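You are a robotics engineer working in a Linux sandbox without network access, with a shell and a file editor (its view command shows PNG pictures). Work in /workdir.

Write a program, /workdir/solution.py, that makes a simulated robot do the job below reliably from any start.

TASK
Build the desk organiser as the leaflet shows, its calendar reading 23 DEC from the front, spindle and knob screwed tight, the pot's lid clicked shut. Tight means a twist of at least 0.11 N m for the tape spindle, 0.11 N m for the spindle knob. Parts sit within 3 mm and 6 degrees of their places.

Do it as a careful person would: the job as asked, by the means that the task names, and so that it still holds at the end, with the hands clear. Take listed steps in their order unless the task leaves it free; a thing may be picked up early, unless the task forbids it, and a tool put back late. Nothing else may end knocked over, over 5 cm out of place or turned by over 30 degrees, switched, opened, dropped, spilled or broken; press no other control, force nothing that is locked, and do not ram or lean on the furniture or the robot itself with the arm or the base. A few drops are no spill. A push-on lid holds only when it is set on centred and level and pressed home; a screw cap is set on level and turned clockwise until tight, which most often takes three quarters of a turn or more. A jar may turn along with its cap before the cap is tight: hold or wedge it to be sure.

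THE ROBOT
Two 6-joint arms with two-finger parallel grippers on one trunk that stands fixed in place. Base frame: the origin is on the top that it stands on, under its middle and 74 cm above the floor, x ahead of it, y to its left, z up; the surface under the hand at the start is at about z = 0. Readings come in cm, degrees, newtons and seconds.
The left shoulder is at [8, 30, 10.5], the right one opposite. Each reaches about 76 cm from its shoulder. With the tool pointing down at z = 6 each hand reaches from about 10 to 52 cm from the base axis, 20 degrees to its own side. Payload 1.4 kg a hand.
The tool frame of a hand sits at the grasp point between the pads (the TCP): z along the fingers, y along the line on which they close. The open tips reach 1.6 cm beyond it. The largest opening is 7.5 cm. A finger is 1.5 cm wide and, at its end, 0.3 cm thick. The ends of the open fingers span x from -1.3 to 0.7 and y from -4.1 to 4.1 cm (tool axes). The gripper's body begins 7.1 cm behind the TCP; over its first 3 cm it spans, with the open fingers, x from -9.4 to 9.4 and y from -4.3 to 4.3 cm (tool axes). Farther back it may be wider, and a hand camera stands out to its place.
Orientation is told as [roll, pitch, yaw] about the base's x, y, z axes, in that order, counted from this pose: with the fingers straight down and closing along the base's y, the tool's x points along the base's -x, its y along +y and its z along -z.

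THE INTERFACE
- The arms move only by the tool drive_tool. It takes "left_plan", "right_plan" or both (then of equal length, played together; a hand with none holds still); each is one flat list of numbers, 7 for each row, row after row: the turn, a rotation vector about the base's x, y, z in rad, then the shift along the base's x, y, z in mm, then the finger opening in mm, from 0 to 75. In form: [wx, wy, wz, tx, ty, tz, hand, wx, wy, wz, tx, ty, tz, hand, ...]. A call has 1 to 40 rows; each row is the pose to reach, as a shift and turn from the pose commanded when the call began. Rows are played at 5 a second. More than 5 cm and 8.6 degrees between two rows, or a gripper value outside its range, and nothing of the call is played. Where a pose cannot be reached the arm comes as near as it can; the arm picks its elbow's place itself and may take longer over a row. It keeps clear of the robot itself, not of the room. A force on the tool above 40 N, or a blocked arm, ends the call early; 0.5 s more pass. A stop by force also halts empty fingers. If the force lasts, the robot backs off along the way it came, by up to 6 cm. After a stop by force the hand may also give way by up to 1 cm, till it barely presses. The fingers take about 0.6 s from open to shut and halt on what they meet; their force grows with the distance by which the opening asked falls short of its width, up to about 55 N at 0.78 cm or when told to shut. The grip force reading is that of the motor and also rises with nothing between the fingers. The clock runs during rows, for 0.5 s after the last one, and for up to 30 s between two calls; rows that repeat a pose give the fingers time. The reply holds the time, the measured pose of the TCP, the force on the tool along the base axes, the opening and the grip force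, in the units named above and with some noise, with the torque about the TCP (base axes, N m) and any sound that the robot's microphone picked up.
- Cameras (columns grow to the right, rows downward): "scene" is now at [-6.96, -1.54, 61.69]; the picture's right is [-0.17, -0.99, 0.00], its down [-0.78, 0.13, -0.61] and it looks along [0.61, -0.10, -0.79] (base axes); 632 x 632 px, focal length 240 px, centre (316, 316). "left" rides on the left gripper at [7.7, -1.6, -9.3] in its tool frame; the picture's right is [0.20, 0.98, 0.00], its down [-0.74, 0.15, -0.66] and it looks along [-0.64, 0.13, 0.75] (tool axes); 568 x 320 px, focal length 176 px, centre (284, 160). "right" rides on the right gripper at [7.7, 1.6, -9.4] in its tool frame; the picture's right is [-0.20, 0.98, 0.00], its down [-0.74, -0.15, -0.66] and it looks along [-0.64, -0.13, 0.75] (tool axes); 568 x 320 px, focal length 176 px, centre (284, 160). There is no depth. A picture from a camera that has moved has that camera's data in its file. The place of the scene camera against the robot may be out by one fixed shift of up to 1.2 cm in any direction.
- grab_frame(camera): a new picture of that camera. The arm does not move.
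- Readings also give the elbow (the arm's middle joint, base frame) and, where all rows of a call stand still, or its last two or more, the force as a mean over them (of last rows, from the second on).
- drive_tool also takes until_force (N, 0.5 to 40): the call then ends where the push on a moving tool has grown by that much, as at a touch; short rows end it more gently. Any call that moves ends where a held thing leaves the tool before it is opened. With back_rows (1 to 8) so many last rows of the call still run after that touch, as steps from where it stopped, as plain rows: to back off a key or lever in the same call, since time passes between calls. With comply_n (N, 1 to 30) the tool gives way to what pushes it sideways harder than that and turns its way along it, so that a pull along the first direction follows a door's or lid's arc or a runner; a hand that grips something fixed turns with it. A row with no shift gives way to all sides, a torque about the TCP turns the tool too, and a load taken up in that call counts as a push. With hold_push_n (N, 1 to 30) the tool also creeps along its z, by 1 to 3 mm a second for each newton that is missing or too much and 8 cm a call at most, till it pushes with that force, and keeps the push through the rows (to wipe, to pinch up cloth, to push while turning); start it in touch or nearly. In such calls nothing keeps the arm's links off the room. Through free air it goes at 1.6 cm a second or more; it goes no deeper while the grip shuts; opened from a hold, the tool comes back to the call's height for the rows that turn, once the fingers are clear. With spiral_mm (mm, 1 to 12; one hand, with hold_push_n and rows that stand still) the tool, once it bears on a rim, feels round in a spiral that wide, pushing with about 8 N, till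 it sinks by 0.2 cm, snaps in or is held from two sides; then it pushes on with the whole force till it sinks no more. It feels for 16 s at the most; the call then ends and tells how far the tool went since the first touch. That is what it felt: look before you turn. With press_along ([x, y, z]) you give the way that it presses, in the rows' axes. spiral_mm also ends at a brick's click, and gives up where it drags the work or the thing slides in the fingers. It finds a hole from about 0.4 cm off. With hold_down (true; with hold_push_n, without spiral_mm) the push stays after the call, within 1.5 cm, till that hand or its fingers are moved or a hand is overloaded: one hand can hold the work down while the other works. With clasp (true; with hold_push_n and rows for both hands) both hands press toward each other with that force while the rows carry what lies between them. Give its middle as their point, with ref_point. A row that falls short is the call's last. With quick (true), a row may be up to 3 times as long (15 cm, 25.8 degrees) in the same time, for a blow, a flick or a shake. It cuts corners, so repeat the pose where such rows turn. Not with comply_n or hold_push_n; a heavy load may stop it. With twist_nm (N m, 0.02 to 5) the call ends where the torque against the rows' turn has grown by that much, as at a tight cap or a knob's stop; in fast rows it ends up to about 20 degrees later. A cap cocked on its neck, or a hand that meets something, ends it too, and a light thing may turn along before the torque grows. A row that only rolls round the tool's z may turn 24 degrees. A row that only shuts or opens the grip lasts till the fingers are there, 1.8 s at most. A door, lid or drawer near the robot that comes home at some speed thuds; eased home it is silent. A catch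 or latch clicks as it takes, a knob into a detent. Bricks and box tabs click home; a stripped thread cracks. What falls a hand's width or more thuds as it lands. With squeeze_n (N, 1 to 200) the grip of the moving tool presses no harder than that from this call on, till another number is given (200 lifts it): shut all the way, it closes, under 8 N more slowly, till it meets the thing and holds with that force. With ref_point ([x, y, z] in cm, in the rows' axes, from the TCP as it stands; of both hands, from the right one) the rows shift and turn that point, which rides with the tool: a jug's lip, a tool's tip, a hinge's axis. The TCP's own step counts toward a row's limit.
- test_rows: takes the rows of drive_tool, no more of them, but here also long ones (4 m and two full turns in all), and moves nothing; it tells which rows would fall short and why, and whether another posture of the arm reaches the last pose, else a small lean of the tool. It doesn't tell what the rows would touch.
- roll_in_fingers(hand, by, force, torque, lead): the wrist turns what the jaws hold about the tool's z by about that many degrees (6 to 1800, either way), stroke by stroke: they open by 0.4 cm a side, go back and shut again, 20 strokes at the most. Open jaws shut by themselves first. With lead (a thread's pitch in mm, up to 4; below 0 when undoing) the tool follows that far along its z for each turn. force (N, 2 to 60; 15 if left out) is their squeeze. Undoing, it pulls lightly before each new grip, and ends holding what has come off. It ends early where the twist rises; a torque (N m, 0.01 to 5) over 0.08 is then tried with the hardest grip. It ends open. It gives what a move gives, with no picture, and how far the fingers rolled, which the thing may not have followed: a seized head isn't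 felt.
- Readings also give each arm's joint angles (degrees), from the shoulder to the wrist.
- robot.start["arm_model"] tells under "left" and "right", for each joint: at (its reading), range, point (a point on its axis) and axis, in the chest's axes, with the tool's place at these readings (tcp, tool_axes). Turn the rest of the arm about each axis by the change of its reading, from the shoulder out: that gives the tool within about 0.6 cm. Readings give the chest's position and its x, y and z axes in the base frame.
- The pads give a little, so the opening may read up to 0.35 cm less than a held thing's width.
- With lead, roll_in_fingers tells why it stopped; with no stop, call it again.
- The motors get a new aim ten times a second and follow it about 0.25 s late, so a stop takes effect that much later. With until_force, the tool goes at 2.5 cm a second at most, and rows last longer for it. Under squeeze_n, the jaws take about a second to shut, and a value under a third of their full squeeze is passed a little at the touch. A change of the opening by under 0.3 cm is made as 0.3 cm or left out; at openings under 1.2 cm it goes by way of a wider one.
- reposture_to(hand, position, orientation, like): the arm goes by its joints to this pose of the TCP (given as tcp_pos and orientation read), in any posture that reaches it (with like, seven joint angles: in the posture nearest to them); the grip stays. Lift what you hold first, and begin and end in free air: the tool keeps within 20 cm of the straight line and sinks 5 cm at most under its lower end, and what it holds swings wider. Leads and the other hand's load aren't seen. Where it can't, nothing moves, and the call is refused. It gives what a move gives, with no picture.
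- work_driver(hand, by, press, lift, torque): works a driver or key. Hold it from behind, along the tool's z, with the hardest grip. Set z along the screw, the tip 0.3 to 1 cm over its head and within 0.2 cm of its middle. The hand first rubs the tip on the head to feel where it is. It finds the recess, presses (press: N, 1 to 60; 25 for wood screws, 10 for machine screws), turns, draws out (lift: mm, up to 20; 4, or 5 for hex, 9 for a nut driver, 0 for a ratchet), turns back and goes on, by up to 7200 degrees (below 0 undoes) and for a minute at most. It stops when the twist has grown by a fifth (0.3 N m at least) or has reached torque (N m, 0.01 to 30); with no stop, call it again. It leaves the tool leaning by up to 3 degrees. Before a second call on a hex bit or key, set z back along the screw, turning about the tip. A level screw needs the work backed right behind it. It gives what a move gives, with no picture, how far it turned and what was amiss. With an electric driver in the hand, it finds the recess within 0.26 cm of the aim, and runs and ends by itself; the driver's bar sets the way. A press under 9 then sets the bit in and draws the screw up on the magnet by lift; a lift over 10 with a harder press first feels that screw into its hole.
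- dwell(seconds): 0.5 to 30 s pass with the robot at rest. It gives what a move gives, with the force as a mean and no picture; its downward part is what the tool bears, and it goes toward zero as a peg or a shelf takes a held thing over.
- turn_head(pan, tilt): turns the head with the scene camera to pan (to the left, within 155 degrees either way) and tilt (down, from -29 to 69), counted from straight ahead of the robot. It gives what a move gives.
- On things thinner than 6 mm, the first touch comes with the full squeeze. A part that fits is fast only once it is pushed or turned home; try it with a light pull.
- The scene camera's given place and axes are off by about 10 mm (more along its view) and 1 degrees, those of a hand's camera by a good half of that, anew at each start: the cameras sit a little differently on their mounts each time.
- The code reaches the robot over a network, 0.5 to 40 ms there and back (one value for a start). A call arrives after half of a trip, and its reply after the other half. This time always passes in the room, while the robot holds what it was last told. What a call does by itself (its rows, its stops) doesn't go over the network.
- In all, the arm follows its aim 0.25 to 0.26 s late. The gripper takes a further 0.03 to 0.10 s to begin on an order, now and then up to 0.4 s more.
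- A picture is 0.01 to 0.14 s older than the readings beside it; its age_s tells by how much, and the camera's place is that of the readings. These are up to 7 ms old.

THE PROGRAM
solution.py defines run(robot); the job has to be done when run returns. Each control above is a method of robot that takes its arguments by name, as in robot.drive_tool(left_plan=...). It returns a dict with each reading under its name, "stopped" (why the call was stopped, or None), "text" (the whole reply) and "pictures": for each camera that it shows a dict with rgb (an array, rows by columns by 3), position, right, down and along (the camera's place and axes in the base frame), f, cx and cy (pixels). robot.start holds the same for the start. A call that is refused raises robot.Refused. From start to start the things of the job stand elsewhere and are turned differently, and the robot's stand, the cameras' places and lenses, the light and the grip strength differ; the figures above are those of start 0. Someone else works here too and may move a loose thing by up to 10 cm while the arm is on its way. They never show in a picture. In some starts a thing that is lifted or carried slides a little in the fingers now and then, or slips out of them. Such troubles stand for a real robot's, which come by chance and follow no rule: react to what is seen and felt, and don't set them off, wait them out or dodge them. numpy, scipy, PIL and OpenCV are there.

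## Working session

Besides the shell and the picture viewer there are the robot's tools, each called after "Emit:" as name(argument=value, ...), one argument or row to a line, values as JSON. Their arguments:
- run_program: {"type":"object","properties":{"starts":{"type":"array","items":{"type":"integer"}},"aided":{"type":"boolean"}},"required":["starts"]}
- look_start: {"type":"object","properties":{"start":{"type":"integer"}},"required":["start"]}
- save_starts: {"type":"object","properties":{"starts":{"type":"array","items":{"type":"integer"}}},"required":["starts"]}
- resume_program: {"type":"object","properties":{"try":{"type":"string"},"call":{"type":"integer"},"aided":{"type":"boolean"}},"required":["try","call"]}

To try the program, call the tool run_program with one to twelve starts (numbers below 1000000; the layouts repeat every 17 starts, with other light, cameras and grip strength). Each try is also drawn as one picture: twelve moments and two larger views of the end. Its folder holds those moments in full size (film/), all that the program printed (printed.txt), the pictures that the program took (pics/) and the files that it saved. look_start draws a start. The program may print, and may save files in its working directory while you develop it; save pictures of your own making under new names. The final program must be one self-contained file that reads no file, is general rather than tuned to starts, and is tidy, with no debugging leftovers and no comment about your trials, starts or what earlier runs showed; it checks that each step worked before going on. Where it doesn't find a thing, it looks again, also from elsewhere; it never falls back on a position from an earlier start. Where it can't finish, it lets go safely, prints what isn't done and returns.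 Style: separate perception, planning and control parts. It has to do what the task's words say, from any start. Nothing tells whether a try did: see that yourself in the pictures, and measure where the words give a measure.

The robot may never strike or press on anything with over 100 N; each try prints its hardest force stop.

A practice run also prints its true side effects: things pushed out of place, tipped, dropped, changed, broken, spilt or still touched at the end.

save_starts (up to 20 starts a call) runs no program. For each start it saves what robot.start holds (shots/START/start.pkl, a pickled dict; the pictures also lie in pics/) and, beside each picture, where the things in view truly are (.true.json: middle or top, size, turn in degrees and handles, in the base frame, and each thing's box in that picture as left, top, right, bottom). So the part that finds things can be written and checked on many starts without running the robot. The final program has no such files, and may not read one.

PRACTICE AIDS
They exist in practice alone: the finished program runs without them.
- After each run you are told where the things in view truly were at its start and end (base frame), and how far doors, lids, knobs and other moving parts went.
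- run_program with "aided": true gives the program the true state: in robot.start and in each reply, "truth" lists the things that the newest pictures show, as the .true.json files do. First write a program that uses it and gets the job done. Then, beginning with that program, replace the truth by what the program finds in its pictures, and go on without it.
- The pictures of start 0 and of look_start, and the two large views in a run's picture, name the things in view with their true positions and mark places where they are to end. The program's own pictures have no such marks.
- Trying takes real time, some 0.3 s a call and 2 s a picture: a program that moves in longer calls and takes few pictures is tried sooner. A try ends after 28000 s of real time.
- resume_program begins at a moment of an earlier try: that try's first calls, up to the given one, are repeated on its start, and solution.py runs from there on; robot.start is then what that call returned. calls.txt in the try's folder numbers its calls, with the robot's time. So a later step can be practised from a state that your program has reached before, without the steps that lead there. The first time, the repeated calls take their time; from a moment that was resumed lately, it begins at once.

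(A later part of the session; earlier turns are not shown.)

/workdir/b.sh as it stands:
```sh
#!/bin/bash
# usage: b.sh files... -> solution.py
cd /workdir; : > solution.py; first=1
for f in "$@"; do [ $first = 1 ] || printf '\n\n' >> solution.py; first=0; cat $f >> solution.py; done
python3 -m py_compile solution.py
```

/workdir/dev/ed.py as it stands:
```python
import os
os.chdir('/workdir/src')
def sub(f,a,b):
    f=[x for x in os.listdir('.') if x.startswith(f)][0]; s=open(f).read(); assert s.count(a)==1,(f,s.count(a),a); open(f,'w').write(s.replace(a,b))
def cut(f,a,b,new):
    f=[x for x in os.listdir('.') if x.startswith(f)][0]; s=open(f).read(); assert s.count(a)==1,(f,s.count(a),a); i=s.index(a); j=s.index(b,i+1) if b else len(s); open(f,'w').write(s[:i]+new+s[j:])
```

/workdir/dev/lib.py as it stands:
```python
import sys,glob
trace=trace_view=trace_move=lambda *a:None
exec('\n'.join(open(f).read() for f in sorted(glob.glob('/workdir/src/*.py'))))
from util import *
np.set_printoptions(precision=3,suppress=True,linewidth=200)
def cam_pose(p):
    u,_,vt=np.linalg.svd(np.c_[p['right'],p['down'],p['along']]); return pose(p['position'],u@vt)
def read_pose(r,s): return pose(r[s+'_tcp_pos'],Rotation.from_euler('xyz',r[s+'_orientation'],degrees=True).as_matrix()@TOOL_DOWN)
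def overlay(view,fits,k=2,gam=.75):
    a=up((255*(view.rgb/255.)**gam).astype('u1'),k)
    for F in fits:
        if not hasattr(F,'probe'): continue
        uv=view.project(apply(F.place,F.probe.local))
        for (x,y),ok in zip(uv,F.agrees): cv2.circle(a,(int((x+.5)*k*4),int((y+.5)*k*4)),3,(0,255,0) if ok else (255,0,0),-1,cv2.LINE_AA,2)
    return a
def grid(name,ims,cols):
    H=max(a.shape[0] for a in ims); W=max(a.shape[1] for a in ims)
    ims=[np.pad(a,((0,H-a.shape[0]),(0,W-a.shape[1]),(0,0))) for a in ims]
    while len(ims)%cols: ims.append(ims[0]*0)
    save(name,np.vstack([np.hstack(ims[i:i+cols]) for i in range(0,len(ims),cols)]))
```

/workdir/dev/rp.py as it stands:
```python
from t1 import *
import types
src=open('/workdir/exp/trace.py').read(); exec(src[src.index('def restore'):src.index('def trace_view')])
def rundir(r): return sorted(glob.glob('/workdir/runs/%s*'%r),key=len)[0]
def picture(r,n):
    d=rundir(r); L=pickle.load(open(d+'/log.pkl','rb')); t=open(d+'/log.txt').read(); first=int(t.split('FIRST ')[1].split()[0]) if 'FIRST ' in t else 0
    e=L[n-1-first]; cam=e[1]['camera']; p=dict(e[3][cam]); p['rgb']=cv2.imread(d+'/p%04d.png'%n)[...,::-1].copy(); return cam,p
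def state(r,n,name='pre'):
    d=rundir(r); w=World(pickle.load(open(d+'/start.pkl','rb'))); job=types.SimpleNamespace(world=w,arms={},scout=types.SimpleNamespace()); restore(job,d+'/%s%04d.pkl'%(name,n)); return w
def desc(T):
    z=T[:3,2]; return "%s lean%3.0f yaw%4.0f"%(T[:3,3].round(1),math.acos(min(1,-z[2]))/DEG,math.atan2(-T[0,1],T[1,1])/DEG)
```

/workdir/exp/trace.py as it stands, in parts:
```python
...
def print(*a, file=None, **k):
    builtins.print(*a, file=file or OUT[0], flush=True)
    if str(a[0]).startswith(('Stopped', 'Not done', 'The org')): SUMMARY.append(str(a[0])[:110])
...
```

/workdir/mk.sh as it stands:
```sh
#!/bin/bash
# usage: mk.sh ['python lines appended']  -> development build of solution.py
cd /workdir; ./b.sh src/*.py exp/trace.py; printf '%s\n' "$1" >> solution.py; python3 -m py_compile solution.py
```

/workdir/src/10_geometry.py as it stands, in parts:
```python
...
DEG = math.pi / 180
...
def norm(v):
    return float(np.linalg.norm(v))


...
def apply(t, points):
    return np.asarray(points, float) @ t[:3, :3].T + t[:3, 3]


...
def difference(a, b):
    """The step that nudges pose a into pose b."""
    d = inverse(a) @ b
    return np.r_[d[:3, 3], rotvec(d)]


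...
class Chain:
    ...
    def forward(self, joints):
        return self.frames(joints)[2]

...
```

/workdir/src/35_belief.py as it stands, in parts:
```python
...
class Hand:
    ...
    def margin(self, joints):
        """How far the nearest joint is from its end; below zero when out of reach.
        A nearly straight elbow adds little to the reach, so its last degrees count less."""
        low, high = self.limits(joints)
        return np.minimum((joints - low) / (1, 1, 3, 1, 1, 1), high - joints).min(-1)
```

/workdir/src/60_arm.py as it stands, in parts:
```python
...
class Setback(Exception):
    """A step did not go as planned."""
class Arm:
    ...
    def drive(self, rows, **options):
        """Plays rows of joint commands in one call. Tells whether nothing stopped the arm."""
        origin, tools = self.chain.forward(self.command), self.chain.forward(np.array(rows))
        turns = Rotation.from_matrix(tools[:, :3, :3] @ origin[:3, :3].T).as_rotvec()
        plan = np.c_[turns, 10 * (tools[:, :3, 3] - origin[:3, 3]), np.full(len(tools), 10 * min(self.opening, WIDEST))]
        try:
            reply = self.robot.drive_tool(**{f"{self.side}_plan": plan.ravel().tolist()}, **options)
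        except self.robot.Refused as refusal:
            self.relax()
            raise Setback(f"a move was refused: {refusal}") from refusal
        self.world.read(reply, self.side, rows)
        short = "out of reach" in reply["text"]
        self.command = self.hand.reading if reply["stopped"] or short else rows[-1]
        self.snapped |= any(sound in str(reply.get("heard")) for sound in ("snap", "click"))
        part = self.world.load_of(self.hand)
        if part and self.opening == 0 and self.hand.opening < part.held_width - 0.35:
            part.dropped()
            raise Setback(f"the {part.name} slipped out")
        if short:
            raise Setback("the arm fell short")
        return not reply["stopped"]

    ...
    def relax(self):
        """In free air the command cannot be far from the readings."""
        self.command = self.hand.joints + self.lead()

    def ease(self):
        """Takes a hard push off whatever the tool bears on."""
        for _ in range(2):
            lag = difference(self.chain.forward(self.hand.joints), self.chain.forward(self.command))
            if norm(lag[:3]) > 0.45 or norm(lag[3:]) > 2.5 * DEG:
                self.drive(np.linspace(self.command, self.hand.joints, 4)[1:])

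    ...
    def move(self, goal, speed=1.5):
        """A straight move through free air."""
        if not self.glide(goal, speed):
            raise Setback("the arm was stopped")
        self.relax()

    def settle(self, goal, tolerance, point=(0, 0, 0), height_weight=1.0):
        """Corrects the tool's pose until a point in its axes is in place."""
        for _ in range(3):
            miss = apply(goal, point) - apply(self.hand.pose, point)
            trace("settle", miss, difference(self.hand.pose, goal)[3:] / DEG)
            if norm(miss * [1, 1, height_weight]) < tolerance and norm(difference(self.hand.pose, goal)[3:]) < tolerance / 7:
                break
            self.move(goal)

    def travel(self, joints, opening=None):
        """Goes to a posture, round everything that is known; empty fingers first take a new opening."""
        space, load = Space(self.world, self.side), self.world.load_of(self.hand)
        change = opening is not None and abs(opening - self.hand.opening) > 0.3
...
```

```bash
cd /workdir; grep -n -B14 -A6 "SETBACK the arm fell" runs/023_start100/log.txt | cut -c1-330 | head -80; cd dev; export OMP_NUM_THREADS=1; R=$(ls ../runs | grep '^023');  python3 p3.py $R > /tmp/p3_after.txt; diff <(tr ';' '\n' < /tmp/p3_before.txt) <(tr ';' '\n' < /tmp/p3_after.txt) | grep '^[<>]' | head -80
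```

```text
508-  probe 0.47 [0.32 0.02 0.14]
509-  slid [0.17 0.   0.01]
510-  probe 0.3 [ 0.01  0.05 -0.01]
511-  look 456 right 
512-  held True True [ 0.04  0.03 -0.04  0.16 -0.83 -0.  ] [ 0.05  0.04 -0.01]
513-  down True [ 0.05  0.04 -0.02]
514-  look 458 right 
515-  released True [-0.    0.04 -0.  ] 0.31
516-MOVE call 458 cpu 43 orange cup right [ 41.7 -65.3   5.9] lean8 yaw70 -> [ 31.5 -20.6   7.3] lean7 yaw-80 seat
517-  look 460 right 
518-  pick orange cup seen True [-0.01 -0.04 -0.02] [0.06 0.1  0.  ]
519-  settle [-1.45  1.14 -0.24] [-3.96 -1.89 -0.78]
520-  settle [-0.98  0.79  0.45] [-2.27 -0.95 -0.45]
521-  settle [-0.36  0.4   0.23] [-1.49 -0.48 -0.11]
522:  SETBACK the arm fell short
523-MOVE call 463 cpu 43 orange cup right [ 41.5 -65.5   5.8] lean15 yaw-160 -> [ 31.5 -20.7   7.2] lean15 yaw-90 seat
524:  SETBACK the arm fell short
525-MOVE call 464 cpu 43 orange cup right [ 41.5 -65.5   5.8] lean15 yaw-160 -> [ 31.5 -20.7   7.2] lean15 yaw-90 seat
526-  look 466 right 
527-  pick orange cup seen True [-0.12  0.21 -0.01] [ 0.09 -0.01  0.  ]
528-  settle [ 2.84 -2.1   1.16] [8.98 2.8  1.64]
529-  settle [ 0.02 -0.03  0.24] [-0.02  0.24  0.1 ]
530-  settle [ 0.1  -0.03  0.04] [-0.57  0.13 -0.09]
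<  orange cube l0>0 r8>7 (1,1)x3 4s
>  orange cube l0>0 r15>15 (0,1)x3 6s
<  orange cup r8>7 (1,0)x3
>  orange cup r15>15 (1,0)x3
<  orange cube l0>0 r15>15 (0,1)x3
>  orange cube l0>0 r15>15 (0,1)x3 5s
<  teal cube l0>0 l45>45 l8>7 (1,-1)x3 6s
<  orange cube l0>0 r15>15 (0,1)x3
>  teal cube l0>0 l45>45 l8>7 (1,-1)x3 8s
>  orange cube l0>0 r15>15 (0,1)x3 4s
<  orange cube l0>0 r0>0 (1,1)x3
>  orange cube l0>0 r0>0 (1,1)x3 4s
<  orange cube l0>0 r15>15 (0,1)x3
>  orange cube l0>0 r15>15 (0,1)x3 5s
<  orange cube l0>0 r0>0 (1,1)x3
>  orange cube l0>0 r0>0 (1,1)x3 4s
<  orange cube l0>0 r0>0 (1,1)x3
>  orange cube l0>0 r0>0 (1,1)x3 4s
<  orange cube l0>0 r0>0 (1,1)x3
<  month bar l15>15 (-1,-1)x3
>  orange cube l0>0 r0>0 (1,1)x3 5s
>  month bar l15>15 (1,-1)x3
<  orange cube l1>0 r0>0 (1,1)x3
>  orange cube l1>0 r0>0 (1,1)x3 5s
<  orange cube l0>0 r0>0 (1,1)x3
>  orange cube l0>0 r0>0 (1,1)x3 4s
<  orange cube l0>0 r0>0 (1,1)x3
>  orange cube l0>0 r0>0 (1,1)x3 4s
```

```bash
cd /workdir/dev; cat > e2.py <<'EOF'
from ed import *
sub('60','''            self.relax()
            raise Setback(f"a move''','''            self.command = self.hand.reading
            raise Setback(f"a move''')
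sub('60','''        """In free air the command cannot be far from the readings."""
''','''        """In free air the command cannot be far from the readings, unless a joint is held at its end."""
        trace_lag(self)
        if self.hand.margin(self.hand.joints) < 4 * DEG:
            self.ease()
''')
sub('60','''                break
            self.move(goal)
''','''                return
            self.move(goal)
        if norm(apply(goal, point) - apply(self.hand.pose, point)) > 0.6:
            raise Setback("the hand did not get to its place")
''')
EOF
python3 e2.py; sed -i 's/^trace=trace_view=/trace=trace_lag=trace_view=/' lib.py
cat >> ../exp/trace.py <<'EOF'
def trace_lag(arm):
    lag = difference(arm.chain.forward(arm.hand.joints), arm.chain.forward(arm.command))
    if norm(lag[:3]) > 0.45: print('  LAG', NCALL[0], lag[:3], lag[3:] / DEG, 'margin %.1f' % (arm.hand.margin(arm.hand.joints) / DEG))
EOF
cd ..; ./mk.sh 'ONLY=["orange cup"]; CLOCK=300'
```

```text
(no output)
```

Emit:
run_program(
  starts=[100,98],
)

```text
start 100: the program ran to its end; ended at 115 s after 54 calls; force stops 0; side effects: none; picture: runs/027_start100/film.png
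truly, at the start (base frame, cm): organiser base middle [28.6, -15.9, 1.5], turned -90.0 degrees; letter divider middle [34.3, 31.9, 2.9], turned -92.0 degrees; letter divider middle [23.1, 32.3, 3.7], turned -92.0 degrees; letter divider middle [39.9, 31.7, 4.4], turned -92.0 degrees; letter divider middle [28.7, 32.1, 5.2], turned -92.0 degrees; pencil cup middle [42.8, -43.6, 5.3], turned -114.0 degrees; pencil cup middle [42.4, -65.9, 3.8], turned -9.0 degrees; pencil cup middle [23.5, -64.3, 3.0], turned -92.0 degrees; date cube middle [38.3, 21.7, 3.4], turned -2.0 degrees; date cube middle [30.6, 19.0, 3.4], turned -2.0 degrees; month bar middle [23.1, 19.3, 3.1], turned -92.0 degrees; clip pot middle [31.2, -38.3, 2.4], turned 94.0 degrees; tape roll middle [23.3, -54.4, 1.6], turned -154.0 degrees; tape roll middle [21.2, -37.9, 1.6], turned 68.0 degrees; tape roll middle [20.3, -46.2, 1.6], turned -158.0 degrees; clip pot lid middle [31.6, -44.5, 2.1], turned 94.0 degrees
truly, at the end (base frame, cm): organiser base middle [28.6, -15.9, 1.5], turned -90.0 degrees; letter divider middle [34.3, 31.9, 2.9], turned -92.0 degrees; letter divider middle [23.1, 32.3, 3.7], turned -92.0 degrees; letter divider middle [39.9, 31.7, 4.4], turned -92.0 degrees; letter divider middle [28.7, 32.1, 5.2], turned -92.0 degrees; pencil cup middle [42.8, -43.6, 5.3], turned -114.0 degrees; pencil cup middle [32.5, -20.5, 5.2], turned 72.0 degrees; pencil cup middle [23.5, -64.3, 3.0], turned -92.0 degrees; date cube middle [38.3, 21.7, 3.4], turned -2.0 degrees; date cube middle [30.6, 19.0, 3.4], turned -2.0 degrees; month bar middle [23.1, 19.3, 3.1], turned -92.0 degrees; clip pot middle [31.2, -38.3, 2.4], turned 94.0 degrees; tape roll middle [23.3, -54.4, 1.6], turned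 -154.0 degrees; tape roll middle [21.2, -37.9, 1.6], turned 68.0 degrees; tape roll middle [20.3, -46.2, 1.6], turned -158.0 degrees; clip pot lid middle [31.6, -44.5, 2.1], turned 94.0 degrees
calls 54 t 114 rubs 0; The organiser is built.

start 98: the program ran to its end; ended at 128 s after 62 calls; force stops 0; side effects: none; picture: runs/027_start98/film.png
truly, at the start (base frame, cm): organiser base middle [29.1, -17.6, 1.5], turned -89.0 degrees; letter divider middle [32.7, 32.2, 2.9], turned -89.0 degrees; letter divider middle [21.5, 32.1, 3.7], turned -89.0 degrees; letter divider middle [38.3, 32.2, 4.4], turned -89.0 degrees; letter divider middle [27.1, 32.1, 5.2], turned -89.0 degrees; pencil cup middle [39.3, -48.5, 5.3], turned 90.0 degrees; pencil cup middle [44.0, -64.7, 3.8], turned 62.0 degrees; pencil cup middle [35.1, -65.7, 3.0], turned 148.0 degrees; date cube middle [46.7, 33.7, 1.8], turned 35.0 degrees; date cube middle [29.5, 19.2, 3.4], turned 1.0 degrees; month bar middle [22.0, 19.1, 3.1], turned -89.0 degrees; clip pot middle [31.5, -39.2, 2.4], turned 90.0 degrees; tape roll middle [26.4, -66.5, 0.8], turned 11.0 degrees; tape roll middle [23.7, -40.5, 1.6], turned 90.0 degrees; tape roll middle [37.8, -41.8, 1.6], turned 74.0 degrees; clip pot lid middle [31.5, -45.4, 2.1], turned 90.0 degrees
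truly, at the end (base frame, cm): organiser base middle [29.1, -17.6, 1.5], turned -89.0 degrees; letter divider middle [32.7, 32.2, 2.9], turned -89.0 degrees; letter divider middle [21.5, 32.1, 3.7], turned -89.0 degrees; letter divider middle [38.3, 32.2, 4.4], turned -89.0 degrees; letter divider middle [27.1, 32.1, 5.2], turned -89.0 degrees; pencil cup middle [39.3, -48.5, 5.3], turned 90.0 degrees; pencil cup middle [33.0, -22.1, 5.2], turned 132.0 degrees; pencil cup middle [35.1, -65.7, 3.0], turned 148.0 degrees; date cube middle [46.7, 33.7, 1.8], turned 35.0 degrees; date cube middle [29.5, 19.2, 3.4], turned 1.0 degrees; month bar middle [22.0, 19.1, 3.1], turned -89.0 degrees; clip pot middle [31.5, -39.2, 2.4], turned 90.0 degrees; tape roll middle [26.4, -66.5, 0.8], turned 11.0 degrees; tape roll middle [23.7, -40.5, 1.6], turned 90.0 degrees; tape roll middle [37.8, -41.8, 1.6], turned 74.0 degrees; clip pot lid middle [31.5, -45.4, 2.1], turned 90.0 degrees
calls 62 t 128 rubs 0; The organiser is built.
```

```bash
cd /workdir; grep -h LAG runs/027*/log.txt; grep -c . runs/027*/log.txt; grep -H SETBACK runs/01[3-9]*/log.txt runs/02*/log.txt | sed 's/runs.//; s/.log.txt: *SETBACK//' | sort | uniq -c | cut -c1-110 | awk '{printf "%s | ", $0} END {print ""}' | tr -s ' '
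```

```text
  LAG 29 [-0.32  0.03  0.37] [ 0.5  -0.04  0.1 ] margin 3.7
  LAG 32 [-0.03  0.36 -0.67] [-1.06  0.03  0.13] margin 7.9
  LAG 36 [-0.03 -0.07  0.44] [ 0.48  0.26 -0.18] margin 19.6
  LAG 39 [ 0.07  0.12 -0.65] [-0.61  0.43  0.24] margin 6.6
  LAG 40 [ 0.02  0.09 -0.49] [-0.34  0.3  -0.11] margin 6.6
runs/027_start100/log.txt:55
runs/027_start98/log.txt:62
 1 013_start0 the orange divider has slid in the fingers | 1 013_start0 the yellow divider has slid in the fingers | 1 014_start17 the month bar did not go in | 1 014_start17 the spindle did not go in | 10 014_start18 the orange cube did not go in | 1 014_start20 the teal cube has slid in the fingers | 1 014_start21 the teal cube has slid in the fingers | 1 014_start21 the yellow cup did not go in | 8 014_start21 there is no way to take the teal cube to its place | 2 014_start26 the lid was not made out | 1 014_start26 the orange cube did not go in | 1 016_start23 the teal cube has slid in the fingers | 11 016_start23 there is no way to take the month bar to its place | 2 016_start27 something has moved | 1 016_start29 something has moved | 1 016_start30 something has moved | 1 016_start31 something has moved | 1 016_start31 the orange divider has slid in the fingers | 1 016_start32 the orange divider has slid in the fingers | 12 016_start35 the teal cup was not made out | 1 020_start34 something has moved | 1 020_start37 a place is out of reach | 11 020_start37 there is no way to take the orange cup to its place | 1 020_start38 something has moved | 1 020_start39 the teal cube was not made out | 12 020_start39 there is no way to take the month bar to its place | 1 020_start43 something has moved | 12 020_start44 the teal cube was not made out | 4 020_start48 something has moved | 3 020_start48 the arm fell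 short | 1 020_start48 the yellow cup was not made out | 1 020_start52 the spindle was not found | 3 020_start58 something has moved | 1 020_start58 the orange divider has slid in the fingers | 10 020_start58 there is no way to take the yellow divider to its place | 2 023_start100 the arm fell short | 1 023_start100 the blue roll has slid in the fingers | 1 023_start37 the yellow divider has slid in the fingers | 1 023_start44 the yellow divider has slid in the fingers | 1 023_start58 something has moved | 1 023_start93 something has moved | 1 023_start93 the teal cup has slid in the fingers | 1 023_start96 the orange cup has slid in the fingers | 1 023_start97 the white divider has slid in the fingers | 1 023_start97 the yellow divider has slid in the fingers | 2 023_start98 the orange cup was not made out | 
```

```bash
cd /workdir; for d in runs/016* runs/020* runs/023*; do grep -h -B3 -A4 "SETBACK something" $d/log.txt | grep -E "pick|look|MOVE" | head -4 | cut -c1-110 | tr '\n' '|' | sed "s|^|$d |"; grep -q "SETBACK something" $d/log.txt && echo; done 2>/dev/null | grep .
```

```text
runs/016_start27   look 55 right orange divider:missing, yellow cup:illegible|  look 59 left yellow cup:illegible|MOVE call 59 cpu 22 spindle right [  6.  -55.9  17. ] lean8 yaw-90 -> [29.3 -5.4  5.7] lean0 yaw150 seat|  look 64 right orange divider:missing, yellow cup:illegible|
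runs/016_start29 MOVE call 83 cpu 10 pink roll right [ 22.1 -63.4   2.2] lean14 yaw-90 -> [ 26.  -30.3   3.9] lean0 yaw-1 seat|  look 86 right teal cube:illegible, orange cup:illegible, yellow cup:illegible|  pick pink roll seen True [-5.44 -0.33 -0.35] [-14.37   0.06   0.06]|MOVE call 86 cpu 11 pink roll right [ 16.7 -63.3   1.8] lean0 yaw-90 -> [ 26.  -30.3   3.9] lean0 yaw-1 seat|
runs/016_start30 MOVE call 406 cpu 43 teal cup right [ 39.9 -45.8   8.2] lean0 yaw-130 -> [ 32.3 -14.1   8.8] lean0 yaw-80 seat|  look 408 right |  pick teal cup seen True [-6.95 -2.47 -0.  ] [0.27 0.03 0.  ]|MOVE call 408 cpu 44 teal cup right [ 33.  -48.3   8.2] lean0 yaw-140 -> [ 32.3 -14.1   8.8] lean0 yaw-80 seat|
runs/016_start31   look 222 right teal cup:missing|  look 224 scene teal cup?:illegible|
runs/020_start34 MOVE call 107 cpu 16 blue roll right [ 29.1 -65.7   2. ] lean0 yaw-150 -> [ 23.7 -31.6   7.1] lean0 yaw8 seat|  look 109 right |  pick blue roll seen True [-6.54 -2.13  0.08] [0.14 0.01 0.  ]|MOVE call 109 cpu 17 blue roll right [ 22.6 -67.8   2.1] lean0 yaw-160 -> [ 23.7 -31.6   7.1] lean0 yaw8 seat|
runs/020_start38 MOVE call 294 cpu 34 teal cube right [32.9  9.5  3.1] lean45 yaw30 -> [ 40.  -27.6   3.2] lean45 yaw90 spot|  look 298 right teal cube:illegible|  pick teal cube seen True [0.06 1.41 6.29] [-0.43 -0.23 -0.34]|  look 300 right |
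runs/020_start43 MOVE call 86 cpu 13 pink roll right [ 40.1 -51.9   2.6] lean1 yaw-20 -> [ 24.5 -28.4   3.9] lean0 yaw7 seat|  look 88 right month bar:illegible, orange cup:illegible|  pick pink roll seen True [-1.22  7.65 -0.06] [-0.36 -0.59 -0.01]|MOVE call 88 cpu 14 pink roll right [ 38.9 -44.2   2.8] lean0 yaw-80 -> [ 24.5 -28.3   4.1] lean0 yaw7 seat|
runs/020_start48 MOVE call 465 cpu 53 orange cup right [ 40.1 -64.3   3.2] lean40 yaw71 -> [ 14.2 -59.    2.9] lean38 yaw0 spot|  look 467 right orange cup:illegible|  pick orange cup seen True [-0.02 -0.02 -0.  ] [179.96  -0.    -0.09]|  look 469 right orange cup:illegible|
runs/020_start58 MOVE call 251 cpu 30 teal divider left [21.6 32.3  8.9] lean15 yaw91 -> [30.7 -5.8  9.3] lean15 yaw-96 seat|  look 254 left |  pick teal divider seen True [0.15 1.67 0.04] [-1.59  2.71 -0.94]|MOVE call 254 cpu 30 teal divider left [23.4 32.1  8.9] lean12 yaw-90 -> [30.7 -5.8  9.3] lean15 yaw-96 seat|
runs/023_start58 MOVE call 330 cpu 29 teal cube left [41.4 25.7  2.4] lean4 yaw69 -> [ 24.6 -12.5   4. ] lean15 yaw-96 seat|  look 333 left |  pick teal cube seen True [ 0.65 -0.15  0.15] [ -1.3  -12.42 -10.79]|MOVE call 333 cpu 29 teal cube left [41.9 26.3  2.4] lean7 yaw-32 -> [ 24.5 -12.7   4.1] lean7 yaw174 seat|
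runs/023_start93 MOVE call 423 cpu 38 teal cup right [ 40.4 -65.5   7.4] lean15 yaw70 -> [ 32.3 -15.8   8.7] lean15 yaw-74 seat|  look 425 right |  pick teal cup seen True [-6.11 -1.18  0.02] [ 0.53  0.43 -0.  ]|MOVE call 425 cpu 39 teal cup right [ 34.2 -66.9   7.4] lean8 yaw-170 -> [ 32.3 -15.7   8.7] lean7 yaw-74 seat|
```

```bash
cd /workdir; cp -r src src_c8; ./mk.sh 'CLOCK=2800; MAXSET=14'
```

```text
(no output)
```

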